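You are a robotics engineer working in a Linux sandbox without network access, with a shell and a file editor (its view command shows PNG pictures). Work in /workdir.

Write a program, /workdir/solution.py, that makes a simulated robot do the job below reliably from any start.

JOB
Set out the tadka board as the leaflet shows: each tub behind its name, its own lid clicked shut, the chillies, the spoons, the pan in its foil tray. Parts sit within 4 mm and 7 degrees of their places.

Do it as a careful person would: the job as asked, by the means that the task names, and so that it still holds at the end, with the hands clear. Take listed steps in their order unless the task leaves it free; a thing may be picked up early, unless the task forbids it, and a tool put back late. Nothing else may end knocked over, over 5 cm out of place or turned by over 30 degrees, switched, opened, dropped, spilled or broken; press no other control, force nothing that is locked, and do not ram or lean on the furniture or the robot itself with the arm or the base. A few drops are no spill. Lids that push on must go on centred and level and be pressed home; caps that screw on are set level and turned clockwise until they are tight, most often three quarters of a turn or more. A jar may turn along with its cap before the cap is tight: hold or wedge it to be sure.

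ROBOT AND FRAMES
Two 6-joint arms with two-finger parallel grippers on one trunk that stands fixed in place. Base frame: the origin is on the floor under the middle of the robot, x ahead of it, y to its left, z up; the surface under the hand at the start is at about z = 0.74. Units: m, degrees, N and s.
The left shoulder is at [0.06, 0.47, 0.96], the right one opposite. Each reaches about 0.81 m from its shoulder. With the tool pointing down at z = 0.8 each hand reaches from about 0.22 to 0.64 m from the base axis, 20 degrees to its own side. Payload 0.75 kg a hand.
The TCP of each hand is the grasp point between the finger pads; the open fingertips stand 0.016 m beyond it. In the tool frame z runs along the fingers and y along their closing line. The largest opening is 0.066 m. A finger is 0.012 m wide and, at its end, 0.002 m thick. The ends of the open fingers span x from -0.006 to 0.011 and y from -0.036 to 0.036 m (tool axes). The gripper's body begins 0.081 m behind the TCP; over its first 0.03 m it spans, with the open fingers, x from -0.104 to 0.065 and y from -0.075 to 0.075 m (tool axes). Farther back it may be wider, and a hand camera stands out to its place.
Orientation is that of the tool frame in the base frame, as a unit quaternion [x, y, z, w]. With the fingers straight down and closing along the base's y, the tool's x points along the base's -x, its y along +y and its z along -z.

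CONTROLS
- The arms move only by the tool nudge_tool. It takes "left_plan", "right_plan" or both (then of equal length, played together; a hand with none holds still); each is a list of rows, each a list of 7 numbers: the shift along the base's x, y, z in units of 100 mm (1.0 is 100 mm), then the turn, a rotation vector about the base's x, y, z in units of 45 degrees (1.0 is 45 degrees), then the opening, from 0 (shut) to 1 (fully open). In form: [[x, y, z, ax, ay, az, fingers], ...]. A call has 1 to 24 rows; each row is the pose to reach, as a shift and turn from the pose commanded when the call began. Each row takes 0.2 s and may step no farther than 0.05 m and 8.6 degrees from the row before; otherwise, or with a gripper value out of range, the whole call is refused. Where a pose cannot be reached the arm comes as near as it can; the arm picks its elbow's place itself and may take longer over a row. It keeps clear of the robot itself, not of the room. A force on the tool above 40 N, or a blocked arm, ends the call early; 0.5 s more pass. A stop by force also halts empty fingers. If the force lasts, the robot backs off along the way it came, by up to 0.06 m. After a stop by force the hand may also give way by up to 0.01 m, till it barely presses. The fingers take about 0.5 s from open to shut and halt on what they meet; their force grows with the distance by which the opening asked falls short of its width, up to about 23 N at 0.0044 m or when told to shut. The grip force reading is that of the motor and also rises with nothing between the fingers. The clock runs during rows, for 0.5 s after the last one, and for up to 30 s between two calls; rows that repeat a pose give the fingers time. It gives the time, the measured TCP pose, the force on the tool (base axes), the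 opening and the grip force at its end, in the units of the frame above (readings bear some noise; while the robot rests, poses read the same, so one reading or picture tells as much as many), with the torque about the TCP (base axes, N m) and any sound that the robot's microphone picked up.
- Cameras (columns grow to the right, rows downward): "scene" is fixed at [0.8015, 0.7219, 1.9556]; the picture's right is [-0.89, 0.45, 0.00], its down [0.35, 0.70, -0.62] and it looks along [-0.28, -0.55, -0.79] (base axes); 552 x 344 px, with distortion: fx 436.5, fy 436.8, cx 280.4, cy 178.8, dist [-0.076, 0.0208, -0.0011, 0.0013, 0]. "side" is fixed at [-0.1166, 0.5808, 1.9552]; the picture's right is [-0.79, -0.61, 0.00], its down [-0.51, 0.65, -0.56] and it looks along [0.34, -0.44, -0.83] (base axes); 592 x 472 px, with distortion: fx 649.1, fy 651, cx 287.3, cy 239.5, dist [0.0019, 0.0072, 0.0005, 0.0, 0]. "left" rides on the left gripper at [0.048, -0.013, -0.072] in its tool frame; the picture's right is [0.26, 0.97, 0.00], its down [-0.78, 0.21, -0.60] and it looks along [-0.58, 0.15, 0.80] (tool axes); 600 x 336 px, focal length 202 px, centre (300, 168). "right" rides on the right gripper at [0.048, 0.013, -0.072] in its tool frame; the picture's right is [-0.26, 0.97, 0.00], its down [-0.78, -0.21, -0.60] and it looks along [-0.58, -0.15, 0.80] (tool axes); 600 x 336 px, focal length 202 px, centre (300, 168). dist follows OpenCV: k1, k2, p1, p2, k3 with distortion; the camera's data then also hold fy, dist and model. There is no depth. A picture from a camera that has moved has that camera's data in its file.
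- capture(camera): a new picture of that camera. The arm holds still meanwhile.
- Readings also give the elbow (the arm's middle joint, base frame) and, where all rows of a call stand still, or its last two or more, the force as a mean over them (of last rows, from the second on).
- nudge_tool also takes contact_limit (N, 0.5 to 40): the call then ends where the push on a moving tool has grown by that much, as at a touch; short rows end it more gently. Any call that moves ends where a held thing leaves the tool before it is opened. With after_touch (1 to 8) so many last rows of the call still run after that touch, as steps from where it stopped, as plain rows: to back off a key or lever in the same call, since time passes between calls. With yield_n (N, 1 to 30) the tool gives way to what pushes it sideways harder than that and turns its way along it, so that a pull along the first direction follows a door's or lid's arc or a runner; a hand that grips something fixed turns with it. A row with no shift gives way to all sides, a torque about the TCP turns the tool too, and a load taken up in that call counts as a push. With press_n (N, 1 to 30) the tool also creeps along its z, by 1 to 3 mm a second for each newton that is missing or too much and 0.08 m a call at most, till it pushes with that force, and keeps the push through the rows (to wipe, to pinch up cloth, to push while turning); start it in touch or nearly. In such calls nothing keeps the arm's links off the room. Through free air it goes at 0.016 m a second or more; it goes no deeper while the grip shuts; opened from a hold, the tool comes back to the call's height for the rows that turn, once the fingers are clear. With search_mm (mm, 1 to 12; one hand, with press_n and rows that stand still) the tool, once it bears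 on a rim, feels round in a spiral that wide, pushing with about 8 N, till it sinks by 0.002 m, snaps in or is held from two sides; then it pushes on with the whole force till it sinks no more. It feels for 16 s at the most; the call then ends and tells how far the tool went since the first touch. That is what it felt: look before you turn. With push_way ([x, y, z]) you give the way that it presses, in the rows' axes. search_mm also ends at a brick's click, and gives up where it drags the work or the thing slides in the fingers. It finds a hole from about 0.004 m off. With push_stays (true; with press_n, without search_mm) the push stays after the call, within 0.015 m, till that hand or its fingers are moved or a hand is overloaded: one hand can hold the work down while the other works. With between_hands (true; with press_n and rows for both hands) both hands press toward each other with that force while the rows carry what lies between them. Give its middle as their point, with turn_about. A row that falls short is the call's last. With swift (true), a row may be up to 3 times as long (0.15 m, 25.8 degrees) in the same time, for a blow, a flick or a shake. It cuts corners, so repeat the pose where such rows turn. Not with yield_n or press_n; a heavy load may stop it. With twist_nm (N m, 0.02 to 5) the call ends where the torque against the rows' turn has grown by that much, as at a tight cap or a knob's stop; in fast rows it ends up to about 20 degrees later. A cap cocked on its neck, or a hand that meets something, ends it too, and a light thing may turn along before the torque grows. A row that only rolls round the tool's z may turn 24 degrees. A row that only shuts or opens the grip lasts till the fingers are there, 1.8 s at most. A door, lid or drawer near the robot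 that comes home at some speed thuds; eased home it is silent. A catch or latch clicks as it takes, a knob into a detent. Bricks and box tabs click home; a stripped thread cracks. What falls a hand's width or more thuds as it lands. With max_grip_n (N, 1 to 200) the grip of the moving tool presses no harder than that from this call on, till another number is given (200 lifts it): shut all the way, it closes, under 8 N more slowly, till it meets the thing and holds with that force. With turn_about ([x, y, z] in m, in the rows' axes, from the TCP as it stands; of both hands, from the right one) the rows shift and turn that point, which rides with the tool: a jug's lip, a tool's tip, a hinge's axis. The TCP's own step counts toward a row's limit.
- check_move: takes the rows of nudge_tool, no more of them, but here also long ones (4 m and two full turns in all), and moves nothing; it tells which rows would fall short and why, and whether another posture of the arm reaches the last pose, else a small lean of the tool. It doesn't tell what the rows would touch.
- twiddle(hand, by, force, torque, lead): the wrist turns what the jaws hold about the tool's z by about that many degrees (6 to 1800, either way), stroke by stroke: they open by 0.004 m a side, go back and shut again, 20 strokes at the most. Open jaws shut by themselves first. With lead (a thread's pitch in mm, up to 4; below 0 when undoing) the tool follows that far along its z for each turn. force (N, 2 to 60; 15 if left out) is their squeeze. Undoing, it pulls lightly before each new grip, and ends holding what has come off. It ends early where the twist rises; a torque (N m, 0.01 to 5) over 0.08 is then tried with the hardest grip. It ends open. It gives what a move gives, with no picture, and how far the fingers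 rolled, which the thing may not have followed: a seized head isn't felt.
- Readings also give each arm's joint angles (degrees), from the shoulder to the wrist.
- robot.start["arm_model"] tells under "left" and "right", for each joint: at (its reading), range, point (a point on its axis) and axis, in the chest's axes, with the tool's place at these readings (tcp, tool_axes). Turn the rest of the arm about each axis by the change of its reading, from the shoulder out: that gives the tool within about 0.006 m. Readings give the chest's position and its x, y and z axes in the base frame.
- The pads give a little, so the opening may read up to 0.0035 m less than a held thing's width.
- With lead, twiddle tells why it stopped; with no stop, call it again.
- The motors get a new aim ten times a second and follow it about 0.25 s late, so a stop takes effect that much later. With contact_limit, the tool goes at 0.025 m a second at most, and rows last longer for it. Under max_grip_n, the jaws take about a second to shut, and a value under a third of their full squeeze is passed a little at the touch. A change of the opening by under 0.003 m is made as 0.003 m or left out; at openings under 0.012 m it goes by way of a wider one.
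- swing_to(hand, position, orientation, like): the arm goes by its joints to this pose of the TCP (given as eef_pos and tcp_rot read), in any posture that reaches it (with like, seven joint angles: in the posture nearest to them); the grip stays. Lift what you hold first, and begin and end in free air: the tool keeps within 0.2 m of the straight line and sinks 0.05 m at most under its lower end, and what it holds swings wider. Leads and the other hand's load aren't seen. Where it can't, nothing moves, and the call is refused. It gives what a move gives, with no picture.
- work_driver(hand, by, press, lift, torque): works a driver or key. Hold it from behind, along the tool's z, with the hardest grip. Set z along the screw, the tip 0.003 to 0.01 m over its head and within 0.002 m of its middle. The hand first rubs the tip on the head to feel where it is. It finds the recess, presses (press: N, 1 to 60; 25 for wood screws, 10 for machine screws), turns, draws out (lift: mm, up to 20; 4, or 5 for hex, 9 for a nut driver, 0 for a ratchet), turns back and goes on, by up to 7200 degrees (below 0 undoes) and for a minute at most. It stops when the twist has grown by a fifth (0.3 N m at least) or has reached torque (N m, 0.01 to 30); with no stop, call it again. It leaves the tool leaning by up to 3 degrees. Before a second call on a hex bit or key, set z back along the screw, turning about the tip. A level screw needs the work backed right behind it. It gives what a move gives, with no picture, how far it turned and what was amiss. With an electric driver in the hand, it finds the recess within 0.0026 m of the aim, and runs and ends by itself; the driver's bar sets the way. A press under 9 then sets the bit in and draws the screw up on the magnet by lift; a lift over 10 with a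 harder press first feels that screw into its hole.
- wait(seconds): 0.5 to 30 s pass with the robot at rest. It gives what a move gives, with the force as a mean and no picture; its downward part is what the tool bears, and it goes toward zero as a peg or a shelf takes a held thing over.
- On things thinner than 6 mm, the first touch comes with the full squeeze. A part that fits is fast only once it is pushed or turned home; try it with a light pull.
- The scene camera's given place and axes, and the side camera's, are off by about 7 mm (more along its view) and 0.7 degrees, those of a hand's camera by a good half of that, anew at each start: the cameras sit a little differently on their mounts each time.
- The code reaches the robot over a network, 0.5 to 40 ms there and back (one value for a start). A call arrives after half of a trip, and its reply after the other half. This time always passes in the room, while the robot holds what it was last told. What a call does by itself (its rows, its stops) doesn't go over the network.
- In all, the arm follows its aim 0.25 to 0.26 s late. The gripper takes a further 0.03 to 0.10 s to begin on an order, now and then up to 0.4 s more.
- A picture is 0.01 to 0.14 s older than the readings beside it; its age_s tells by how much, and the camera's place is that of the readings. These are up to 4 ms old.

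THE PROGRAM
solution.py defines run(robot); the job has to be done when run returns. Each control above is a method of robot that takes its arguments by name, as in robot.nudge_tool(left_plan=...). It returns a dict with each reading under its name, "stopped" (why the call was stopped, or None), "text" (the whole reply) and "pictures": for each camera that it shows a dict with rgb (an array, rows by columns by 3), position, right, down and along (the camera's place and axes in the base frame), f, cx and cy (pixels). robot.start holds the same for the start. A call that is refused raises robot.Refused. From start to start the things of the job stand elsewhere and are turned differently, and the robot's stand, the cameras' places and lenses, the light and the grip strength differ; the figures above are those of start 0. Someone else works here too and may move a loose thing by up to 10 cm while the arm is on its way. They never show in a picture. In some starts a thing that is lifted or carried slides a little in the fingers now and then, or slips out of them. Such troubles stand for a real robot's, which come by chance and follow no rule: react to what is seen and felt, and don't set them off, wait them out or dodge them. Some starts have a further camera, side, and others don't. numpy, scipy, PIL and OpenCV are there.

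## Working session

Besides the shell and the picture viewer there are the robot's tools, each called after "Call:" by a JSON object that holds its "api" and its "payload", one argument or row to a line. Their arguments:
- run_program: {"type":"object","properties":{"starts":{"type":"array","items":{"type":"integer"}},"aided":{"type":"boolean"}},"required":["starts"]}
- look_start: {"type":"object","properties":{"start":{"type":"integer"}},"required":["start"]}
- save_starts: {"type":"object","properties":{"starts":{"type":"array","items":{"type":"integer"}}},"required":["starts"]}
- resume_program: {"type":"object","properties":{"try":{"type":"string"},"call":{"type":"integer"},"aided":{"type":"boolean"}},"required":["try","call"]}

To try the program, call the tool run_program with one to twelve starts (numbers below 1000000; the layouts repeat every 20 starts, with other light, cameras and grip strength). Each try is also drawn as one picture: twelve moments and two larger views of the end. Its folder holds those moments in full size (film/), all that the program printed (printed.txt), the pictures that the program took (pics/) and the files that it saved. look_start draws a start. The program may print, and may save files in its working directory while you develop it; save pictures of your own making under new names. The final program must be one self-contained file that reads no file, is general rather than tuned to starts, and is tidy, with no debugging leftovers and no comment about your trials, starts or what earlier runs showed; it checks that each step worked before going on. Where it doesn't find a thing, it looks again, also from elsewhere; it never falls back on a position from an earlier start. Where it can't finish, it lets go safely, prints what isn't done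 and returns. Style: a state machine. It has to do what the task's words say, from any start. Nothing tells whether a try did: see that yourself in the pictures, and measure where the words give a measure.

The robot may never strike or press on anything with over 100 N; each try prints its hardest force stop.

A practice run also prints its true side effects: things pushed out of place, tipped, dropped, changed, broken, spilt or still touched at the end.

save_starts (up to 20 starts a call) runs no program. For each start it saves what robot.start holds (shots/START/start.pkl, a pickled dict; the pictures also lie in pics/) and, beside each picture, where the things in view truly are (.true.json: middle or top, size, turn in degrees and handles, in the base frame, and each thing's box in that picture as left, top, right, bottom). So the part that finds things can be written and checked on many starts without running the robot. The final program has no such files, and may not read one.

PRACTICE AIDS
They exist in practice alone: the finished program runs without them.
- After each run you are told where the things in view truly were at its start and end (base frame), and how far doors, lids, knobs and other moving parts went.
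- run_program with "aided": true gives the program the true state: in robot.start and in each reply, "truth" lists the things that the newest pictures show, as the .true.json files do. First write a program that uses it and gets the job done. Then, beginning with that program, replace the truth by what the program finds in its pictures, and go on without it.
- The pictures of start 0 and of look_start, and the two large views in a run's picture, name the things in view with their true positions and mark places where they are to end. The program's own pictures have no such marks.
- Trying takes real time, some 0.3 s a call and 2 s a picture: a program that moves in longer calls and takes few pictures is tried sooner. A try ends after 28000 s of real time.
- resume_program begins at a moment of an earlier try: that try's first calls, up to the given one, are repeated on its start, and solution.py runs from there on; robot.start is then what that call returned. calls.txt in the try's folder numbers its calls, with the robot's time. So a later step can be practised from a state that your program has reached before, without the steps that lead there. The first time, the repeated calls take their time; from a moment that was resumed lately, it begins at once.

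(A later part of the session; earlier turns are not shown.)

```bash
cd /workdir && cat dev/build.py dev/trace.py dev/resume.py dev/lg.sh dev/util.py exp/x1.py exp/res.py dev/ed.py
```

```text
"""build.py [experiment.py]: joins src/*.py into dev/lib.py; solution.py = lib (+ harness + experiment)"""
import sys,glob
lib=''.join(open(f).read() for f in sorted(glob.glob('/workdir/src/*.py')))
open('/workdir/dev/lib.py','w').write(lib)
if len(sys.argv)>1:
    extra='' if sys.argv[1]=='final' else '\n'+open('/workdir/dev/harness.py').read()+'\n'+'\n'.join(open(f).read() for f in sys.argv[1:])
    open('/workdir/solution.py','w').write(lib+extra)

# ---- development only: tracing -------------------------------------------------------------
import pickle, time, traceback, copy
_F=open('log.txt','w'); _SNAP=[]; _REC=[]; _J=[None]; _FITS=[]
np.set_printoptions(precision=1,suppress=True,linewidth=200)
def _log(*a): print(*a,file=_F,flush=True)
import io,zlib
class _P(pickle.Pickler):
    def persistent_id(s,o):
        if isinstance(o,Rec): return '@robot'
        if isinstance(o,type) and o.__module__==__name__: return o.__name__
        if isinstance(o,dict) and 'pictures' in o: return ('@reply',{k:v for k,v in o.items() if k!='pictures'})
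def _dumps(o): b=io.BytesIO(); _P(b).dump(o); return zlib.compress(b.getvalue(),1)
def _loads(b,robot):
    u=pickle.Unpickler(io.BytesIO(zlib.decompress(b))) if 0 else type('U',(pickle.Unpickler,),{'persistent_load':lambda s,p: robot if p=='@robot' else p[1] if isinstance(p,tuple) else globals()[p]})(io.BytesIO(zlib.decompress(b)))
    return u.load()
def _fmt(tw): return f"r{(tw[:3]/DEG).round(1)} s{(tw[3:]/MM).round(1)}"
def _wrap(cls,name,after):
    f=getattr(cls,name)
    def g(s,*a,**k):
        before=after(s,None,None,*a,**k); r=f(s,*a,**k); after(s,before if before is not None else True,r,*a,**k); return r
    setattr(cls,name,g)
_fo=fit_outline
def fit_outline(*a,**k):
    r=_fo(*a,**k); _FITS.append(r); del _FITS[:-30]; return r
def _state(name):
    f=getattr(Job,name)
    def g(s):
        R=s.robot; c=time.process_time()
        if name in('choose','plan'):
            _SNAP.append((len(R.log)-1,len(_REC),name,_dumps(s.__dict__)))
        if name!='choose': _log(f"{name.upper()} {s.part.name if s.part else ''} #{len(R.log)-1} t{max(a.reply['time'] for a in s.arms):.0f}")
        try: r=f(s)
        except Exception as e: _log('  !!',type(e).__name__,e); raise
        if name=='plan' and r is State.APPROACH:
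            t=s.transfer; tl=s.part.place@t.grasp; m=twist_between(s.part.goal,t.target)
            _log(f"  {t.arm.hand} head {heading_of(t.arm.hand,tl)/DEG:.0f}->{heading_of(t.arm.hand,s.scene.board.place@t.target@t.grasp)/DEG:.0f} lean {180-tilt_of(tl)/DEG:.0f}{'' if tl[2,0]<=0 else 'neg'} off {norm(m[3:])/MM:.0f}mm {norm(m[:3])/DEG:.0f}d cpu {time.process_time()-c:.1f}")
        if name in('survey','find'): _log('  missing',[t.name for t in (*s.scene.parts,s.scene.holder,*s.scene.mats) if t.place is None],f'cpu {time.process_time()-c:.0f}')
        if name in('survey','bring_board') and s.scene.board.place is not None: b=s.scene.board.place; _log(f"  board {b[0,3]:.3f} {b[1,3]:.3f} {yaw_of(b)/DEG:.1f} cpu {time.process_time()-c:.0f}")
        if name=='grasp': _log(f"  w {s.transfer.arm.width/MM:.1f} g {s.transfer.arm.reply[s.transfer.arm.hand+'_grip_force']}")
        return r
    setattr(Job,name,g)
for _n in State:
    if _n is not State.END: _state(_n.name.lower())
def _pic(s,b,r):
    if b is not None: j=_J[0]; _REC.append(dict(hand=s.hand,q=s.q.copy(),width=s.width,call=len(j.robot.log)-1,part=j.part.name if j.part else None,held=None if j.held is None else j.held.copy(),taken=j.taken))
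_wrap(Arm,'picture',_pic)
def _look(s,b,r,arm):
    if b is not None: _REC[-1].update(camera=r.camera.copy(),tool=arm.tool,board=s.scene.board.place,places={t.name:t.place for t in (*s.scene.parts,s.scene.holder)})
_wrap(Job,'look',_look)
def _refit(s,b,r,thing,views):
    if b is None: _FITS.clear(); return thing.place
    d=twist_between(b,thing.place); m=twist_between(thing.goal,inverse(s.board.place)@thing.place)
    _log(f"  refit {thing.name} p{len(_REC)} {'ok' if r else 'FAIL'}",' '.join(f'{f.share:.2f}/{f.seen}' for f in _FITS),'change',_fmt(d),*(['miss',_fmt(m)] if s.on_board(thing.place) else []),f'doubt {thing.doubt/DEG:.0f}' if isinstance(thing,Tub) else '')
_wrap(Scene,'refit',_refit)
def _held(s,b,r,*a):
    if b is None: _FITS.clear()
    if b is not None: f=max((f for f in _FITS if norm(f.centre-apply(s.transfer.arm.tool,FINGERTIP))<.03),key=lambda f:f.merit); d=twist_between(s.taken@pose(inverse(s.taken)[:3,:3]@(FINGERTIP-s.taken[:3,3])),s.held@pose(inverse(s.taken)[:3,:3]@(FINGERTIP-s.taken[:3,3]))); _log(f"  held p{len(_REC)} {f.share:.2f}/{f.seen}",_fmt(d),f"w {s.transfer.arm.width/MM:.1f} board {_FITS[0].share:.2f}/{_FITS[0].seen}",f'doubt {s.part.doubt/DEG:.0f}' if isinstance(s.part,Tub) else '')
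_wrap(Job,'see_held',_held)
def _lower(s,b,r,nudge):
    if b is not None: _log(f"  lower {nudge/MM} -> {r/MM:.1f}",_fmt(twist_between(s.tool_for(r),s.transfer.arm.tool)),s.transfer.arm.reply[s.transfer.arm.hand+'_contact_force'])
_wrap(Job,'lower',_lower)
def _push(s,b,r,contact,force):
    if b is not None: _log(f"  push {force}",_fmt(twist_between(contact,s.tool)),s.reply[s.hand+'_contact_force'],s.reply.get('heard') or '')
_wrap(Arm,'push_down',_push)
def _read(s,b,r,reply):
    if b is not None and (reply.get('stopped') or reply.get('heard') not in(None,'snap')): _log('  EVENT',s.hand,reply.get('stopped'),reply.get('heard'))
_wrap(Arm,'read',_read)
def _loosen(s,b,r,shift,place=None):
    if b is not None and shift>1.1*MM: _log(f'  loosen {shift/MM:.1f}')
_wrap(Calibration,'loosen_board',_loosen)
def _lose(s,b,r):
    if b is None and s.place is not None: _log('  LOST',s.name)
_wrap(Thing,'lose',_lose)
def _note(s,b,r,thing,views,area):
    if b is not None and _J[0].part is not None: _log('  search',thing.name,None if thing.place is None else (thing.place[:3,3]/MM).round(),'' if thing.place is None else f'tilt {tilt_of(thing.place)/DEG:.0f}')
_wrap(Scene,'search',_note)
def _REFRESH(s):
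    new=Scene(s.calibration)
    for a,b in zip(s.scene.parts+[s.scene.board],new.parts+[new.board]):
        for k in ('tools','liking','body','load','points','middle','reach','clouds','rests'):
            if k in b.__dict__: setattr(a,k,getattr(b,k))
_init=Job.__init__; _run=run
def _newinit(s,robot):
    _init(s,robot); _J[0]=s
    if globals().get('RESUME'):
        import base64; s.__dict__.update(_loads(base64.b64decode(RESUME),robot)); _REFRESH(s)
        Job.survey=lambda s: State.CHOOSE
Job.__init__=_newinit
def run(robot):
    R=Rec(robot); t0=time.time()
    try: _run(R)
    except Exception: _log(traceback.format_exc()); print(traceback.format_exc()[-600:])
    finally:
        _log(f'real {time.time()-t0:.0f}s'); R.dump(); pickle.dump(_REC,open('rec.pkl','wb')); pickle.dump(_SNAP,open('snap.pkl','wb'))
"""resume.py RUN 'part' [nth]: writes exp/res.py with the job's state before that part is planned"""
import sys,base64
from util import *
run=os.path.basename(glob.glob(f'/workdir/runs/{sys.argv[1]}*')[0]); S=pickle.load(open(f'/workdir/runs/{run}/snap.pkl','rb'))
ks=[k for k,s in enumerate(S) if s[2]=='plan' and snap(run,k).part.name==sys.argv[2]] if not sys.argv[2].isdigit() else [k for k,s in enumerate(S) if s[0]==int(sys.argv[2])]
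k=ks[int(sys.argv[3]) if len(sys.argv)>3 else 0]
open('/workdir/exp/res.py','w').write(f'RESUME={base64.b64encode(S[k][3])!r}\n'); print(run,'call',S[k][0],len(S[k][3]))
#!/bin/bash
grep -v "^PLAN\|^APPROACH\|^CARRY\|^SET_DOWN\|^CHECK" /workdir/runs/$1*/log.txt | cut -c1-160
import sys,os,glob,json,pickle,subprocess,time
subprocess.run([sys.executable,'/workdir/dev/build.py'])
sys.path.insert(0,'/workdir/dev')
from lib import *
np.set_printoptions(precision=2,suppress=True,linewidth=170)
def shot(s): return pickle.load(open(f'/workdir/shots/{s}/start.pkl','rb'))
def shot_truth(s): return json.load(open(f'/workdir/shots/{s}/pics/000_scene.true.json'))['things']
def cam_pose(c): return pose(c['position'],Rotation.from_matrix(np.array([c['right'],c['down'],c['along']]).T).as_matrix())
def read_pose(h,r): return pose(r[h+'_eef_pos'],Rotation.from_quat(r[h+'_tcp_rot']).as_matrix())
def board_truth(t):
    b=[x for x in t if 'board' in x['name']][0]; return pose([*b['centre'][:2],0.766],rot_z(b['yaw']*DEG))
def captures(run):
    """yields (file, camera name, picture, last readings, truth) for each capture of a run"""
    L=pickle.load(open(f'/workdir/runs/{run}/log.pkl','rb')); fs=[f for f in sorted(glob.glob(f'/workdir/runs/{run}/pics/*.png'),key=lambda f:int(os.path.basename(f).split('_')[0])) if not os.path.basename(f).startswith('000_')]
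    last=L[0][2]; k=0
    for n,a,r in L[1:]:
        if 'left_eef_pos' in r: last=r
        if n=='capture':
            c=a['camera']; p=dict(r['pictures'][c]); f=fs[k]; k+=1; assert c in f,(f,c)
            p['rgb']=cv2.imread(f)[...,::-1].copy(); yield os.path.basename(f)[:-4],c,p,last,r.get('truth')
def save(n,im): cv2.imwrite(f'/workdir/view/{n}.png',np.ascontiguousarray(np.clip(im,0,255).astype(np.uint8)[...,::-1]))
def canvas(view,k=1.5,gamma=1.0):
    im=(255*(view.rgb/255)**gamma).astype(np.uint8); return cv2.resize(im,None,fx=k,fy=k,interpolation=cv2.INTER_CUBIC)
def dots(im,uv,k=1.5,col=(0,255,0),r=1):
    for u in np.atleast_2d(uv): cv2.circle(im,tuple(np.rint((u+.5)*k-.5).astype(int).tolist()),r,col,-1)
def text(im,t,y=14): cv2.putText(im,t,(3,y),0,.45,(0,0,0),3); cv2.putText(im,t,(3,y),0,.45,(255,255,0),1)
def sheet(n,ims,cols):
    H=max(i.shape[0] for i in ims);W=max(i.shape[1] for i in ims)
    ims=[cv2.copyMakeBorder(i,0,H-i.shape[0],0,W-i.shape[1],0) for i in ims]
    while len(ims)%cols: ims.append(np.zeros_like(ims[0]))
    save(n,np.vstack([np.hstack(ims[i:i+cols]) for i in range(0,len(ims),cols)]))
def readq(h,r):
    a=np.radians(r[h+'_joint angles'])[[0,1,3,4,5,6]]
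    return a*[-1,1,1,-1,1,-1] if h=='left' else a
def plot(series,w=300,h=200,title='',ylim=None,marks=True):
    im=np.full((h,w,3),255,np.uint8); cols=[(0,0,255),(255,0,0),(0,160,0),(200,120,0),(150,0,200),(0,0,0)]
    series=[np.c_[np.arange(len(s)),s] if np.ndim(s)==1 else np.array(s) for s in series]; a=np.vstack(series); lo,hi=a.min(0),a.max(0)+1e-9
    if ylim: lo[1],hi[1]=ylim
    for s,c in zip(series,cols):
        p=np.rint(((s-lo)/(hi-lo)*[1,-1]+[0,1])*[w-10,h-24]+[5,18]).astype(np.int32)
        if marks!='only': cv2.polylines(im,[p],False,c)
        if marks:
            for u in p: cv2.circle(im,tuple(u.tolist()),1,c,-1)
    cv2.putText(im,f'{title} [{lo[1]:.2f},{hi[1]:.2f}]',(3,12),0,.4,(0,0,0)); cv2.rectangle(im,(0,0),(w-1,h-1),(180,180,180)); return im
def load_cal(run):
    rec,state,cov,mounts=pickle.load(open(f'/workdir/runs/{run}/rec.pkl','rb'))
    cal=Calibration.__new__(Calibration); cal.state,cal.covariance,cal.mounts=state,cov,mounts; return rec,cal
def refine_shape(items,x0,sd,reaches=(8,6,4,3,2,1.5),thr=.04,quiet=False):
    """items(x) -> list of (view, outline in world, keep-mask or None). Gauss-Newton on edge offsets."""
    x=np.array(x0,float); sd=np.array(sd,float)
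    for reach in reaches:
        base=items(x); J=[];r=[];A=[]
        for v,o,k in base:
            off,ac=find_edges(v,o,reach); ok=np.isfinite(off)&v.shows(v.project(o.points))&(True if k is None else k); A.append((ok,ac,v.project(o.points))); r.append(off[ok])
        r=np.concatenate(r)
        for i in range(len(x)):
            d=np.zeros(len(x)); d[i]=sd[i]*1e-3+1e-12
            J.append(np.concatenate([(((v.project(o.points)-p)*ac).sum(1))[ok] for (v,o,_),(ok,ac,p) in zip(items(x+d),A)])/1e-3)
        J=np.array(J).T; u=(x-x0)/sd; s=np.zeros(len(x)); sc=max(.4,reach/4)
        for _ in range(6):
            e=r-J@s; W=J.T/(1+(e/sc)**2)/(4*sc*sc); H=W@J+np.eye(len(x)); s=np.linalg.solve(H,W@r-u)
        x=x+s*sd
    if not quiet: print('n',len(r),'median |e|',np.median(abs(e)).round(3),'in .8',(abs(e)<.8).mean().round(2))
    return x,np.sqrt(np.diag(np.linalg.inv(H)))*sd
def views(run,tag=None):
    rec,cal=load_cal(run); out=[]
    for r,c in zip(rec,captures(run)):
        if tag is None or r[0]==tag:
            v=View(c[2],cal.camera(r[1],r[2]),r[1],r[2]); v.tool=cal.tool(r[1],r[2]); v.name=c[0]; v.truth=c[4]; cover_fingers(v,v.tool,r[3]); out.append(v)
    return out
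def upright(im): return np.ascontiguousarray(im[::-1,::-1])
def closeup(v,p,size,px=400,gamma=.8,up=UP):
    """a virtual camera aimed at p; returns the picture and a function that projects into it"""
    p=np.array(p,float); z=unit(p-v.eye); x=unit(np.cross(z,up)); y=np.cross(z,x); f=px*norm(p-v.eye)/size; R=np.array([x,y,z]).T
    g=(np.stack(np.meshgrid(np.arange(px),np.arange(px)),-1)-px/2)/f; P=v.eye+np.concatenate([g,np.ones((px,px,1))],-1)@R.T
    im=(255*(v.sample(v.rgb,v.project(P),cv2.INTER_CUBIC,cv2.BORDER_CONSTANT).clip(0,255)/255)**gamma).astype(np.uint8)
    def proj(Q): l=(np.asarray(Q)-v.eye)@R; return l[...,:2]/l[...,2:]*f+px/2
    return im,proj
def planeview(v,T,x0,x1,y0,y1,k=4,gamma=.8,grid=10):
    """the picture laid on the xy plane of T (mm), y up"""
    X,Y=np.meshgrid(np.arange(x0*k,x1*k)/k,np.arange(y1*k,y0*k,-1)/k); P=apply(T,np.stack([X,Y,0*X],-1)*MM)
    im=(255*(np.clip(v.sample(v.rgb,v.project(P),cv2.INTER_CUBIC,cv2.BORDER_CONSTANT),0,255)/255)**gamma).astype(np.uint8)
    if grid:
        o=im.copy()
        for t in range(-400,400,grid):
            c=(255,0,0) if t%50==0 else (0,200,0); cv2.line(o,(int((t-x0)*k),0),(int((t-x0)*k),9999),c); cv2.line(o,(0,int((y1-t)*k)),(9999,int((y1-t)*k)),c)
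        im=cv2.addWeighted(im,.75,o,.25,0)
        for t in range(-400,400,50): cv2.putText(im,str(t),(int((t-x0)*k),12),0,.4,(0,0,255)); cv2.putText(im,str(t),(2,int((y1-t)*k)),0,.4,(0,0,255))
    return im
COL=dict(ghee='yellow',hing='green',cumin='red',mustard='black',garlic='white',turmeric='blue')
def make(name):
    if 'tub' in name: return Tub(COL[name.split()[0]])
    if 'lid' in name: return Lid(Tub(name.split()[0]))
    if 'chilli' in name: return Chilli(name,GROOVES[0])
    if 'spoon' in name: return Spoon(name,*dict(large=(SLOTS[0],129.7,20.7,15),medium=(SLOTS[1],117.6,14.4,10.3),small=(SLOTS[2],106.2,9,6))[name.split()[0]])
    if 'foil' in name: return Foil()
    if 'pan' in name: return Pan(Foil())
def truth_pose(t):
    c=np.array(t['centre']); R=rot_z(t['yaw']*DEG); n=t['name']
    if 'spoon' in n:
        if t['tilt']>45: R=R@rot_x(-t['tilt']*DEG)
        return pose(c-R@[0,t['size'][1]/2-.001,t['size'][2]/2],R)
    return pose(c-R@[.0475 if 'pan' in n else 0,0,t['size'][2]/2],R)
def overlay(v,th,place,size,px=300,solids=()):
    c=apply(place,np.vstack(th.clouds).mean(0) if not isinstance(th,Pan) else [.04,0,.03]); im,proj=closeup(v,c,size,px)
    o=th.shape(apply(inverse(place),v.eye)).placed(place); o=o[v.sees(o.points,solids)]
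    if len(o):
        off,_=find_edges(v,o,1.5)
        for p,e in zip(proj(o.points),off): cv2.circle(im,tuple(np.rint(p).astype(int).tolist()),1,(0,255,0) if abs(e)<.9 else (255,0,255),-1)
    return im
def fit_shape(items,x0,sd,reaches=(6,4,3,2,1.5),thr=.04):
< truncated lines 223-284 >
...jMssL+yXHfqsy+8RNg8lWn4J/4H/9TxyMx9dUKmOfPvin92aPVrxe2C/1tgf2WtfrfTgb3P/Sz8E/yuhn+q7ZnlNT8ZMtmZf3MxnvP+Yz6kXxifcbLJnEzyT/DZXyt3v/TFmZUmOvOvUWB/Zau0v2Zgf2WTnpjQdMQnD85XpQ3/BL+I4Z+KPXK617fZE5z5d3Pt0pVfmbBbf9r0pSenTNur1gc+N+uIRi3n3791rqpnvlcb8n6vDty/MnzI6+nO/OsUWN/9IPgPvb4o55fYj3SXmnevzZo5R+F7wcf36lj0ilurf+rOP7RL8DcHzgVNCJsXfeuYfzafregXth/fZ6fX3NAro/5MZ/5127duzuQ2ewW/4W9PDCoer1XW5Mv7fdY8Q+F7aT++16n7971UvP4sZ/6t+3zPL63vyPX/S1Xq7F9z4jO1OXTF3seazlL4XvDxve775N0Vn2mY4cw/u/8ZP29WZaLe27Oy6UyF7wUf3+uWtZpdVqXhbGf+7bx1wl29Ou0S/w9ee+7brVW+U6eOr/xsSesZCt8L/hDzvX4grcX1tW+YEyz+sZ/pdYZ/6iD4Bf5p9tOPwc/u4Kfr/ueDhn+C38nwTx0Hv8z+yw+C39niJ/dFzPwwJORi13/kFXimvzL8y54OftHO9m8BP+eCn677L48b/kn7bzP802PBr+7gJ/EbgZ8rwE/X/c+PDP8Ef4Dhn/BrPfhJ/GTw8yvw03X/8yaM7/TzJ+hfrcAvu/+ZcptVafAzMC3zxSN4//kcLWj8gfwi/iDwqz34tQv8ZPuHWvx03f/E/FqbT1nf6eOYXy7A/MA89w+q04EGb1TtMT915R/2twSf+2HvYH5ZBfNT4o/F/PQU5qeu/MN1BR/ru7DWmF/SL8QvFYhPpWa/gfmpK/+wvhN8zi9PYH5ZDfNT4o/A/PRBzE9d+XeFWd8JPtZ3qh3ml1difkr8k5ifvoP5qSv/DG/2CT7no1Uxv8T+hCK+KZ8j81NX/mF9J/hY36k4zC8bY35K/FrW/DRI/FPoZ3oW+DYG+ytvYr0HfMyDc/dnXPnXB/vLxC+N/bBz2F+phv1m4o8z/NMrsT8TJP7ltt+s77L3Yn+F9SJ+acO/sCuxP+PKv7nYXyFOS+yvjMb+SnXDP038kYZ/qgf2Z4LEP2k/91euxf7KVYZ/gn/K8E+dwf5MkPgn+OCfXoj9lYVW/zN+ylFNsT/jyr+S2F+h/7m/UhT7K00M/6T9oYZ/6krsz7jyD/E97q8qO75gxSeUHZ9w5R/ie4IP/2rGF6z4hLLjE67843yVcQg7vkA7yik7PuHKPyu+oOz4ghWfUHZ8wpV/iO+J/+34ghWfUHZ8wpV/dv+z4wtWfELZ8QlX/iG+J+234wtWfELZ8Ykg8Y/7iIzvSXyd+43sp2w/4/NB4p/gc3xjfJ18JL4dnw8S/wTfjq/j+pr4dnzelX9WfF3b8XUrPq/t+HyQ+Cftt+PrVnxe2/F5V/5Z8XVtx9e5HqH/zf3Ijc8HiX/Sfju+bsXntR2fd+Uf9Zpcv4JPupPRd6p6j3Wfvmpl3Szz/VGVtDHqkmLFa4k+0pV/9Cvx2d/LG32nivry9ceWj6og+HW23rDrrQ8vz6I+0ZV/aJes38GnsKpG34m4D2t3VI1oGRVx4Opv3yK+K/+o1yQC+KRWG32nalVxa6mc8qox6qmONvjlnn71dt1OfFf+Ua9JfPBJjTL6Tj0sdHty6UH1xP8tpkys8V5mSfG/K/+4X0J88EkVMfpOvezW+1LnzK0r7T/eesvrS5fWFXxX/lGvSXzwSR01+k6dXO2Xv21ucangj6nyfLcTv1cV/CDxT/bRyaf20FcbfegU6lOhD00VfTTLs/7kc0H11+Cf4JNPZaCv5vPIXP8o9KGDBJ/liU8+F1R/jesKPvl06QX11UehD+3YmP2f5YnPehZUf51XX52eTT5Ngb7a6LOpLz0KfWg/0QezPPHJ54Lqr/Pqq9OzyacF0FcbffY0uf9GHzpC8Fme+ORzQfXX4J/4n3wqDX019Q70K+Kzgs/yxCefC7r/mVdfnZ5NPv0OfbXRZ0+U9ht96HjBZ3nik88F1V9z/m32NXI4/9SpRt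+pL7X0eYiPiz70VMABO+Q5wfZvLuD5B67/iM/55myj79RFAw3L1Ud2tfShpj45gm/mL4d1iwKefyBfic/1nzb6Tk07x4lvjD5N9KGmP5AfISGmPxzREwt4/gHzT8Hh+q+20Xfqey196GZLH2ri9R/K87tKYL/miI4r4PkHrv/YTsw/1Sij79RvWfrQBEsfauL1Xwl+9cB+zWFdqoDnH7j/TXyu/54x+k5d3up/plzu/JO6CPZ/7lP9VMDzD1z/EZ/rv4+NvlM3t/Sh31v6UBOv3yPtN/H8fXpeAc8/eOmrpxp9p8b6T/RxWP+JPjRI/OP8G/tgOaq60XdqrgfJE6z/RB8aJP4JPp+3M42+U/P5Snys/0Qf6so/7L8IPtd/Pxt9p8b6T/yP9Z/oQ4PEP8HH/os+bvSdGus/wcf6T/Shrvyz+x/Xf1cafaem3pD+5/hPfWiQ+Cft5/ovyeg7dRNLH4r1n+hDXfkHfac2+4w7NPSd+mUTf9DcD+Y84ffAAB+8+APHP+JzvX3SxB90JcQfiG/2I1cHLf7A5zXxGf/baeIP4hfiF0f8gfpQ1/kn43/EZ/xvuIk/6MqIPxB/KOIP1Ie6zj+h75R2Mv5X28QfdDXEH4j/K+IP1Ie6zj/N+LpP8M3za5vKNPEHPQfxB+Iz/kx9qOv8k/E/+p/xvxATf9ANEX8g/pWIP1Af6jr/pL6a6zjoO9URE39n+0Uf96vhn6I+lL/j8/9i138c/3gdPm9XmPg758OCz+cv9aF8PhGf42RB13/0K/Gh78y+08TfNe0oJ+tf6kNd+Qd9p+j4qK8+ZuLvuhLi78Qfgvj7Q0GKv1NfzXZC36lbm/i7roL4O/F/sfShQeKftB/805VM/J16Y7n/Zr61MWjxd+g7BR/6Th1t4u+6gaUPrRHk+Lut76H+E/pObevz+D31obxv7P8Xyz/qP6nvof4T+k7N76EPUvye+lBX/lF3RHzqP6HvFN0b8fk99aGu/KP+k/jUf0Lfqfk98fk99aGuzz/qP4lP/Sf0nZrfE5/fUx/qyj/2L+Kbz80K+s7z+h+/pz7U9flH/Sfxoe9U0Hdqfs/22/pQ1+efra+GvlNB38n2iz7Q1oe68g/6TtG3Qt+pwC+dnz40SPwTfOg7s6HvJP+k/bY+1JV/0HcKPvSdGvpOnZ8+1JV/0HcKPvSdGvpOnZ8+1JV/dv8z/Xyzhr5T56cPdeUf9J3Sfug7NfTX5J/cf1sf6so/Pu85v8D5I435peb6kOd0/qLzR5r4XF9jfqm5P0t86gGCfP5I8Lm/jfml2In/F50/EhycP1I4f6St80c8/xfs80eCj/NHCuePNNeHbP9fdP5I8M06bKPC+SPsv+3j+R/oQLepIJ8/EnycP1I4f6St80cq2OePzHzRt94NrHMPYh68UeH8LfmH/f2d3J8J9vlbwTfPs9UK52819RFmfrtT9sOCfP5W8M3zLDUb+yu8L7nthz40yOdvBd88z5Zr7K9o6/yt5vowyOdvBd88z9Zq7K+Qf9J+6kODfP5W8M3zbKPG/gr5J/h8XgT5/K3gm+fZJo39FW2dv9XUhwbr/G0FxFcYN0P/1xVM/gl5/qSZ/BPqUuxHTg9S/oliAWLlQHd0WDO+d6/JP4H130+a+IaHOfrKIOWfwHUFfxvie51N/gmxE39aIF9betjsIOWfaIf4Hv2/BfG9Fib/hGZ8kPiXmvwv6tcg5Z9Yjvge8RMR36tu8k/oRJP/RfzP+OBvQco/wfgy8RnfQ3yB46/g87z21UHKP6EQ3yP+HsT3kH9Cx5n8L4KfZfK/qP5Byj9RGecNgK/Y/iyTf4ntV+MN/zT4p6YGKf9SCcM/RfzHkP/lRZN/ifwTfPBPLQtS/iW0S/C/Q/6XBJN/ifwTfPAve22Q8i/dj/wvbP83yP/yssm/pAcj/5L4H/mXrg1S/qV3kP+F+M8g/8sik3+J/JP2Ux/6SpDyL11m9T/TztW6pMm/pHk+hu0H/3S/IOVfaoX4Htu/F/lfYk3+JfJP2g/+6Q1Byr9k1jOS/9POP6i5n4l5meQf7Ax9qOv+i4l3S/5PvSXQ/yX/p+ieiY/9Fl0B+lDX/RfONw2vqS+7g/oyTTvxzWd6WA3oQ/Fv6JNM6ZCQguc/W7e9wj8GReS238o/qKknIz72W9Tn0Ie67r/cvLvk3sxXx4i+yso/qKknIz72W1R/6ENd91/s/mdwBlLfpbkvQHzst6gzTwfyf2rX/Rcr/6edf1BTT0Z87LeoQ9CHuu6/DDhw8AX1U0YY+pny5cy9t/Fzb0j7wT9VJmCfl02+3R+k/LvHzsTODh87V/DvDJ/b896oUYKPeJ7gk2+lgpR/F+0S/EOj7l/3Vv3HqK8l/wTf3If07LIX1IdePP9uvO/1RndUmi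f43Rq1KxndU/St5J/gk2+jg5R/d92msl8P3DlH8LcXH//Dnhpjs6FvJf8En3xbFaT8uy9a/a+06X+Cz30J9j/y7W9Byr97ZNjtr81uPVPar8I/W/NAsXTBpz6U+OTb6SDl3/0bnv+MW0NfonC+SNZ/5tx5rj50NPShrvozs7+aI/qmLph/Iv+npj6U+NSHzoA+1FV/husK/teYfyL/pzx/iU996EroQ131Z+FW/sGvMP9E/k9Z/xGf+tBa0Ie66s+WWvkHn8b8E/k/NfWhxOf672XoQ131Z+Ws/mdwVmvk/+T6RxPfzBO3q77Qh2JfFuNkSIjZnzmoC6r/DLP0Zbsw/0T+T019KPGpD10Pfair/gznzdnP1GicL0f+T/JPsZ/jfK6aAn2oK//MeJab//Uh6KuR/5P8E3zqQa+APpT14pMH8/gC66/xe2n/Zuy/IP+n2IlDfegM6ENd+XePpa/+AvsvyP+pqQ8lPvWhx6EPdeXfm5a+Og77L8j/Sf6J/6kPPQp9qCv/cL5b/Mzxn/sv1Eex/eCfrg59qCv/GmP/hfOs7db+C/PvEp/60AToQ135h/wSiKscZH4JiT9Qn2c+dzI/hUZ+Cs35KPs/14sFPX+E/BKCz/0f5Jfg+hv70Ds1xwvkpxB9NPH5HC+o/gztEnzkl8hGfgnN8VTaj/yDyE+hOR8lvvks+PoP+SUEH/klNPJLaOSnkPYjP4VCfgrN+SjxuV4s6Pkj5JcQfOSX0Mgvoa38MJr6UOSn0JyPEp/rxYKeP0J+CcE3fs7RyC+B55rkh6EeWSE/hfP6D/klBB/5JTTyS2jkpxD/Ux+K/BSa81G2n+vFgp4/Qn4ljX7G/Eoa+ZUk/sJ+yvy7yM/kzD/kVxJ8zj+QX4nzD0V86uGRnylY/BN85FcKQ34lsROf59GQn8mZf8ivJDjIr6SQX0nif8Rn/A/5mZz5h/xKgo/8Sgr5lcg/8T/jf8jP5Mw/xJ8F3/TjHIm/m3/vE3yeB0B+Jmf+Ib+S4CO/ksTfGf+j/xn/Q34mZ/4xv+JnJr+nhr5T9TD5BbWtD2X+QepDXZ9/zO9JfOb37Gryf2L+eX7+QepDuR/D8edin3/Q/SniM79npskvqGmnPpD5B6kPdX3+Mb8ncZjf8x2TX1Db+QdvR/5B6kNdn3/M70l85vfcYvILajv/4EDkH6Q+1PX5Z/c/6Dt1WZNf8Lz+B32a6EO5H8P7z/3Sgp6/Zf5Bth/6Tv2Hyf+pvfIPUh/q+vyj/hX4CvpOfcjk/9S3WPl3kZ9R9KGu/IO+k/1cIf+n/tnk/9SdkR+UPHkY+UGpDw0S/wQf+s6wGSb/p9iJvxX5QakPdeUf9J2Cg/yfapzJ/6kjkB+U+I2RH5T6UFf+Qd8p+Mj/qZ4x+XX1x8gPSvxByA9Kfagr/6DvFHz2rztM/k/yT/SZpp/m6kODxD/Bh75TdTD5P/X3Jv+n4A9DftCT4Kcr/0z9f1RGh7JTzzTnrdQJnD9agvNX5hzWQcxHc/R9Jv+n8/wzHvkHic98Vytx/uhK6G2I/yr2h34z+T+d55+4rrR/BvRlbXH+iPUiflmc/5tg8n86zz/nIP8gcVog/+CvOH90Fc7/ET8F5/86mPNHzvPPqni/A/EfxvsdOuL80dU4/0f8Mzj/t8Lk/3Sef9r9j/rimjh/tNjqf8iHoPqb/PTalX8lkH+Q7T83xLzfoS/OHzXD+T+2/+84//e6yU/vPP9E+zXw1Qy09zWcv10GPgIf74PIUU+Y97M48y/O8E/wwT9dfFjg/Sr6KsM/RXzoI9S7Jv9nsPgn+OBf2CGcv6VfiF8O+XdrmPyfzvybjfc7EAf8U2Nx/jYU5/+IPxrn/7qb/J/B4p+0vzPe71AX52//jvN/xD+L839/mPyfzvwz+5c/Cj7Pny7G+dulVv8zfsrRjU3+z2DxT/DPGv6p4jh/q3D+j+2vg/N/1U3+T2f+cX/XxB0kvqcmIr5QzMRnuD+sX7biE67zT8T3EPfI4fNVVUF8gectua7riPjEfdCHus4/ue/M9jO+MA3xBdqJ/6UVn3CdfzK+QBzGF44gvnB33viE/syKT7jOP/l+P+IzvnAA8YW5eeMTOsaKT7jOP+3+x/hCZcQXilr9j/lnGZ9wff4xvsD2M74Qi/hCg7zxCb3Nik+4zj95vod5Zpl/dxDi6175d6kPDRL/JP+p2WfK0RMQXzfjo7wfUPLvMj4fJP4JPuPrbyO+Tr+Qp4gPZjM+78o/6quJw/h6dcTX7fy7n1vx+SDxT9rP+PpwxNe98u8yPu/KP+YfYfsZX09AfJ3rEfrflMuNzweJf9J+xtc/RHz99rzxecm/y/i8K/+oL2McmXzqAn0Z99vN/tJRyb9AfRLLc//pYuN/9CvxyadK0JdR70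x8ow/N1WexPPH5nCpo/A/XVcQnn0KhL6Od+Ob91JJ/0Hn+yfyDxCGfvvfIP/hl4P3wkn/Qef7J/IPEJ5+ioS8z+lDP/IPO80/qy4hPPv1u9J3K7n+mXKroE1me9/9i9z+pLyM++fQj9GX7Au+H98w/6Dz/JF9Mv1ss+up20FcbfexC0ceZ98OnS/uDxD/048Vh4JMuAX21eR4tFnzDv7GCHyT+CT74F1Yij746F9/wr6foQ8lX3n/y9CLzfwo++KdegL7a5P/MxTf67BGiTyRfiX+x8XfGy3n/wT+1Efpqk/9zkfjf6LMnCD75Snxer6Dxd/KF+OCTqoT8u4Z/uf2PPOH4HyT+if/BP1Wkwd8nD0x/Xht9dqa03+T/zJD2k69s/8XG3xOx/zjSnC9SFbHfEY3zRWf7BN4Pr0yc/LAeZtZ/og915R/Xf8TH/FMl43zR8YCDNwr+/ZY+1JV/aJciPtd/83G+iHa2fyP0oUk4n+TKP67/iMP1X3mcL2oFfSjx12H+mYLzSa7864v3uxOf67+BOF80HfpQ4kdCH7oE55Nc+cf1H/HN/GW7jsX5ojNW/zPlVuvSOJ/kyr8+eL878bn+W43zRTdh/sn2b4Y+NB7nk4LEPz3c8E+Df3o8zteeMu3XwFdDsP9SGedzXfln4ns/CT7XfxVwvvaw4Z/gt8P+y/1B2n+hX9n+6Thf+wbO19LO9n+K/ZeuOJ/ryr9heL87cSrifO1+nK9tgf0X4q/F/ksrnM8NEv/E/+Cf2o7ztVOw/0L8Hn/N/ovgg3+qFM7XnrT6H8f/Neb98DpI/BN8rv+643ztjdh/Yfu/xP5LN/N+eOf5p+nvufoej/ePKeoguR/C/BSu/OP5SlOPncrj/WOCb+tDXZ9/1N0Rf9aF3z8m+LY+1JV/1vvHlMf7xwTf1oe68g/6TtF3UV9mvX9M8G19qOvzz8zbcvsf9WXW+8cEn+Mz9aGu/LPeP6aoL7PePyb4tj7U9fkH/mHfX/K72O/f1OynyH8q+lBX/nH/C/2f+V209f5Nwbf1oUHiX277oa+23r8p+LY+1JV/zL/L9jP/rvX+TcG39aFB4p+0n/pq6/2bgm/rQ4PEP8EH/5T1/k3BN3zN1Ye68o/5d+l/6qut928Kvq0PdeUf878Z3c9exfyD+/H+aVufx/yDyP/pHH9n/kHiM//gUbx/mvkHqc/j+6mpD3XlH3V3xGf+wWl4/zTtxGf+QeT/xLo99/0Ppn8U/PwD8w8SB/pOPQbvn2b+QeLz/dTUh7ryj/kHiQ99p07C+92Zf5D4fD819aGu/LP7H/MPtsD7p5l/kPimnptFH+rKP+YfZPuZf/B+vH96B/RnxGf+wdNB0p9B36mBj8/Nuhve727r8z7C+7mpD3V9/kHfKfjQd+qHjf5a2frQB/H+d+pDg8Q/wYe+M2wO3u9Ov8D/ahPe/059qOvzD/pOwYe+U/H97rY+tAH019SHuvIP+k7Bh75TbcL73T/E+9/Z/hehv6Y+NEj8E3yDs1mVwvvd/2n0x6LP5POB+lBX/kHfKfjQd6rfDb8U+Cf4A/H+d+pDXZ9/0HeKvss8h3MU9J3KtM9bH+rKP+g7BR/6TgV9p8pPH+rKP+q+qC+CvjMb+k6pF8ppWx/qyj/oOwUH+k4NfafKTx/qyj/oOwUf+k4NfafKTx/qyj/oOwWf77uCvvO8/mfrQ135B32n4EPfqaHvVPnpQ135B32nRv9Dvs8cDX0n2y/6OFsf6so/6DsFn/mvoO9U+elDg8Q/wYe+Mwz6Tt6X3PZjfUh9qCv/oO8UfOg7FfSdKj99qCv/oO8UfOg7FfSd5J+039aHuvIP+k7Bh75TQd+p8tOHuvIP+k7Bh75TQd9J/kn7bX2oK/9K5M2/oUYhvof8E4rxGfPek1x96CToQ135Z36fqy97EPE96DsV44PE5/O5KvShrvzDdRV1OJsQ30P+CbETn/HBdOhDXfnXGvE94m9EfA/5JxTjg8RnfPAo9KGu/MtEfI/4vRHfQ/4JRX0o8RkfPAR9qCv/ilv9z+gwV2voO8/rf9SHVoE+1JV/DS192beI7yH/p6I+lO1nfDAO+lBX/vF9X/C/Zvv5fnfqQ5n/gvrQodCHuvIP+1mi72b+F+g7yT9NfPBPT4Q+1JV/uK7gQ98m79ekX4hPfWgW9KGu/LPyv2jmf0H+JUV9KPGpD60Bfagr/6z8L5r5X6DvJP/E/9SHjoA+1JV/zCeS18+579fk/jjbT31oIvShrvyz8r/oHYjvQd9J/kn7GR/8CPpQV/6lJaX1eFXdaWgQs9bXvaPKRV0aHjI0Lari8LQOadeFF2n3QBHfv64Y2Sq5TEhI0pCE30b3+1b1eaJvu8c67lXXVD826VDzn9SZSTeeeWHhEfmkve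yg+VOOHNynCn9n/FPol8L+UsiHwnGicPw040Dh86HwuVk4nzgi86hCPvxnPvjnqzEbfNPUlNJPxkfHhiYlRDyXFvPZheat4cXCiw3zT1zvSEZUWo3qei7iX8d2Nfml7aSav3fqsHLwwvBBv9yyk/Z3WO7xh+pFz3q8a7P3pszLuPmKbQrlm8G+kuVChhQdfvnPPyrzb6+/R1Wg1l/5KnlfzGbf38fSYrb6PtpfPzDtxbTrClx7r+vntR/NpzYsXfBygdrvuqCLiwZWBndU6/5DztXbTq5S/Pz6s9867p410TR8n++nMbV9O/sxPxfgIgtxkYXKXGSUucipC/70/FvM5v3nz4I3HpWQBLsXvq65xX17RMTc5svofN4SKrx7eNFAV2wVUjokxDhp4Xn3qdmevV8VXb5QJcdtqN+obrJ8/1Di8aqzDy5Qg3vszfik1BixX7L/zXZNp8xXLYZWXK3eek3sT8259aekL+epboGbMkXsPT7NTv7nuDlqcu3tv/TcNl3sl7d66c6WP85SlfHJJrIcf0d7D1w3Fji0t0Q9WC/aWW+2g/ahaCfbTXvnrOihqZe3D7P9NNCU13b5gcYv2r5+U1MfXRR+4vUfNfXX9BPtaK+22wu/aPqJ5SOMP/VUy5+4rrb9D79o+onX6WTurx5h3V+0U79i9Qf4RRs/ReBsTEgIyw+Dn3h9+EUPgZ9oh190c/iJ9jhzX/Uj8BPt8Iumn2ivZvqNrohP2uEX3R1+oj0a140BDu3W/dK0W/dX7IPy9gexFxl/VZuu06Kz6Sdepy/8SD/R/jz83hn3gfYG6M/FTP+R61v9X+yvoR9EWe29DLyqYvkHflH0E3HhF0U/0c5+HGbdrwcxPoy17i95MsTqDzavOFizPMcf2skr8ph28pzjD+3kFfs/7eQVxxXaySuOP7SzHH9Hu+V/PCcmKvKK9WJ51pvtoN0ef2i3xx/a7fFH7PC7fX2rP0s97fGH1yGv7Pba4w/L2+MP7fb4Q7s9/tBujz+0kyccf2gnrzj+0M7yHH9ot8cf2u3xh3Z7/KHdHn9ot8cf2skrjj+0k1ccf2i37pem3R5/aLfHH9rt8Yd2e/yh3R5/aLfHH9qt/i/1tMcflrfHH9rt8Yd2e/yh3R5/aLfHH9o5nnD8oT0wnwy74DyJ80kOefw0P8VU8A7fT1ur5XWn7qz38XsxTXwTy/MnXPlPDH3T0zWhi5bI6G2gcieGPOHKKuT9PKpi+/WfVfeOFOv3eUv53gRlZq8tfZW8L6bVBataj3PDZF/w3R6beT2OLRzLaLfHWtrtMZV2q+8o2nld4tBuj4W0W5yQ69hjG8vbYxjt9lhFuz0m0W6PPbTbYwzt9lhCuz1m0G6PDbRb7ZW7bnOd5W1O0275X65jc5TlbS7SbnOOdrv/kHO8r7zPtNv9h3a7/9Bu1V+eabwucVje7j+0W/6U69j9h+Xt/kO73X9ot/sP7Xb/od3uP7Tb/Yd2u//Qbvcf2q32ypht9x+Wt/sP7Zb/5Tp2/2F5u//Qbvcf2gNj8z2+cWpk3x4pRftExKWlFH3A95d7FasuuAwv799rGR4IEoaUDAlhUgt2SgTp9ctvvPr+N5e8LYOF+T53yLXKSzleb9nBVbfc0DND7Cyf9/MoRStCLgTp9cMz53774cPLrd+fj+8V1L/n1hvXTBo12/p9XnT/kG8sRwUfQfqwsJUdxtd+5S3r9yyfex2voH6HwDNpjvX73N8BVzEJBb9BkF4ldjkQveSPZdbvz8f3CuqPi7vrqakT8sdnEgriI0ivJo++QXWJzB/fK6jfddgjt0Zm5o/PpBbER5Bede7V41+zNy7Nt/1eQf2GzUptnDcyf3wmoSA+gvTqhZB/rLxe5Y/vFdTfXqvN5Gca5I8Pvij2I4pkYl/5cMOPxxerOTjkauqXm9SpSsslG8s/1JBJaMRPf5J/gk8+TRmyZMkfk5YoisiIvxWisy53dhvZ4Ll6TEIj+BRnXCT/BJ9+eKd36ZPTei0VO/GZ1OmhrpFn95+8Oozlef9Y7iL5Jzjk0+CNT/+jwqmlyiSV4aGpo9oklekXdn27H247/X7FMJYnPvl8kfwTfPKpy8RbHoges0yZpDLnJ3U6W+OHT2qt/vFdlic++XyR/BN88mnqeyfPVb/mLc+kTr0uHxZ3aGLVbJYnPvl8kfwTfPKp/3WNvpiw/C1lksqcn9RpUWLdjtXW/COb5YlPPheUf4GH6AW1NOHlzYZ5n//XephAlfxxk5ibfCqefEMOZU7vG5ve7Yg6HfXEB2frr9dHqhzsdduBp1dWadF03Rfbt9CuWK7xqvo1v5sY16xqy9dvOJm+TV17/Kv1p654qlnWJ5F1Wo5IkIDJ4Pf2lFh4/E8ETK773xYxGdnSPxV9V/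FzVOyPf8w9Nv3iIibmx5m4SKYyFxn73xsxQSU02XPhT0ZMgnJfzez1XXlgGMjzJzZeVXm48bJ1z6yaav3eLo21/H+OhH1zckBMdtJSNXxo1y+zd6ep0/5/jhvxb/f1uJ+F/zkSZi4yAxcZgov0c7uvcJJ1XwrupBTTQ63fX9hJfXtEekTCpnG3I+RS39sqj33RrkeF8yc072YU6bpw22z1wRsTOrwb+pzcl7Inej/8XPPZqutVS35Ysn+E2G+vPGB3YtMM1e7z2BtPxIwV+9pxJ0aX2zJTzQ3gTBD7zpAbn3u06gx1/QvjR0TdO1nsz8Sem1KuWLrqi082juX4O9ozcd01wKGd9WC9aGe92Q7aP0Y72W7au2/v+H34qLZhtp/WmPLaLt/Z+EXb17/H+EU3hp94/dmm/pp+oh3t1XZ74RdNP7H8DuNPXdfyJ66rbf/DL/o+636h3jrCur9op/7a6g/wizZ+6iqRMJb/FH5iPXn9R+An2uEXHQ4/0c76Z8BPtMMvmn6ivZ/pNzoRn7TDL5p+on0Rrvu+6T+adut+id26v2Jfm7c/iH3d3lX7++3rmU0/8fqL4cdswzMpfx/8Xs7wTOx34T41Mf1H7Fb/F/tV6Ad70C+ImwReof9IefhF0U8sD78o+ol29uO21v0qg/Hhaev+kifrrP7A5yevezrQUZPVlvqVUnv8OE/N3NSt3+FOLyja79kSt7dGw3kq49eVQ3dUTRF7sSIloopXmqtWNLtzx7drfIM+rjMwOfKlq5JnqxGBh/1EsfcpcWpC6+Gz1OnKfWqfGDJN7NO6nCtWp94MNRWfvA7Lye9w/VG4bjJwWD4L9WC9aGe92Q7aF6CdbDftgxd2PPHR4XZh9BPtGaa8tsvPMH7R9vWXmfro4vATrzPM1F/TT7SjvdpuL/yi6SeWjzf+1Gcsf+K62vY//KLfse4X6q3ftO4v2qlXWf0BftHGT4+FsT4svwh+op3XnwM/0Q6/6OXwE+2s/1D4iXb4RdNPtE83/UZPwift8IuOg59oT8V1B5j+o2m37pfYrfsr9jl5+4PYd73f/LfLE5/Mpp94/bHw41bDMyn/Ovze1vBM7G/iPpUw/UfsVv8X+6/oB0lWe6eAV+mWf+AXRT+xnvCLop9oZz9+y7pfbTA+rLbuL3mSafUH8orjDxcBLM/xh3byijymnTzn+EM7ecX+T7vwCn6inbzi+EO7Pf7Qbvkf64/pyh5/WJ71Zjtot8cf2u3xh3Z7/KHd6p9SH6s/i90ef3gd8op+ot0ef2i3xx/ayV/b//b4w/IcHzj+0M7xhOMP7eQVxx/aWZ7jD+28Pscf2u3xh3bWn+MP7fb4Q7s9/tBOXnH8oZ284vhDu3W/NO3W/RW7Pf6wvD3+0G6PP7Tb4w/t9vhDu9X/pT72+MPy9vhDuz3+0G6PP7Tb4w/t9vhDO8cTjj+0H2rvjygsVqVqTHn8+k+SNdfBtr23bwlbrViGsuzKo7xieRNjf/+869t2j/Jyfau8XJ/1MYvtIfreRn5GTJN60v5J+l3Lfz4z07Yrj/KK5YnL67C8bfcoL9e3ysv1C6CEuOTG4VW+/iw35mRcNd5sBRglxMqIiEd2dC2erxLCbGunSi5tPnVM7aiEOKrzlgsJyU8JUfeOKw9+3/Blmc3zunk//00JEbPXp4L1UEM05P5AheLe+wNcV3OdTSSuS+31O8vxdyzvtb621l+K5b3Wv17rWa677PWp13rTa/1o1Uc87bW+81qvea2/vNZT9vyE8x97vkG7PX+g3Z4P0G4/32m3xn9Fu/38pd1+ntJuPx9pt593tNvPL9qt+sg8036+sLz9vKDdHv9pt8dz2m3/c9y2/U+77X/abf/Tbvufdqu9Ml+y/c/ytv9pt/1Pu+1/2m3/027VR56ztv9Z3vY/7bb/abf9TzufL/k8H+V5xHEe5eX5xevwOeLxvJDnF6+D8nmfF1RnFE9MiuyTmPaY7wTJSZ8iLqaSb8CMWVvCf7zkupgvSvn+8Yh/mG3u+79I34kT/5gb4fus54v/RESmFO8TkZBkfu23mCH5D/91evjUHzFZ/j8VfIK0mF7+Pyv9fyr7AR71/5np/3PI/6eBDy/mBf+fj/x/7vCpP2K0/48fNrcWkSmlekdG9ukW3zcpUOH/H46/LGy9q3/lhQWMRfk3/VurzU8G/mutTmzw//dpa7Wi/cGhV63oMDwtxn/KZWQ++/rm5x+qTwM/36MYUA7MA/67TrjUD/y3Xx4qfNjl/fxT8ZpzD955Wfn4w/L8vH//zY2OfPilalNm+eEmE2zXnx+KQHmpGq9XZsuMPs3K2L/PW2HRXppbl/W6/783Wqtd/J9vzT0s4K17I/Czucp8fo5buKFgIRnWmzVku4revf7u3TO2S/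vM955+ED/yeqcj/zF6Vv3j1u+Jwk/eukifpKuYn/ZmMEgplZQQEZf4ZGRC2n0pxaIiY5/wfRZPiugdGZf2nwS1usnPlf71+BH9asyCe1ZNnqBK33JZv9uuWK+TF0xsfsPSJP1g3M/lTn8/QT3d/6Me484cUbEZbQbt6Npehcxptez3Q43UsMrT769Tbb2qcs81tRuNiNMV5scc/K37Eb1zxHW3bC7zqjSS1c/7aRrjq2dCdGRiWkrZnvGxsZE9k6Lj43z/KnlHfN+4JF+DxvkP1qUU75gUkRSZ1j6laWx8fO/Q+GciE0KToiJDkyJ6xEbWDe0ZERvdI8FXImCMSHgqMTQi7onQJ6N9fwLFoqLjeiWmDfWlwQgvklKkn+9vjH+EDC8dGCN9H/4B0vfhHyJ9H/5B0vfhHyZ9H/6B0vfhHyV9H/5x0vfhHyl9H/6x0vfhHy19H/6h0vfhH7J9H/5B2/fxpW9Qbp9yS2Js9BOmfj3iIxJ89YoPfTYqMiEytEd8UlRolK++iaEJkRE9o0Kjk0KfjYyNNdUtbQZwc5FrekbFxyeaq/h/UTfQul4JEYl9Ag32t/VZ3zFKf0OH+RvpH/x9H4FR/jtfPQJG/7/CLzGDuxj9Q314kb7+X/a96b8AfO7QrQ=='
def sub(f,a,b,n=1):
    f='/workdir/src/'+f if not f.startswith('/') else f
    import glob
    if not f.endswith('.py'): f=glob.glob(f+'*')[0]
    s=open(f).read(); assert s.count(a)==n,(f,a,s.count(a)); open(f,'w').write(s.replace(a,b))
```

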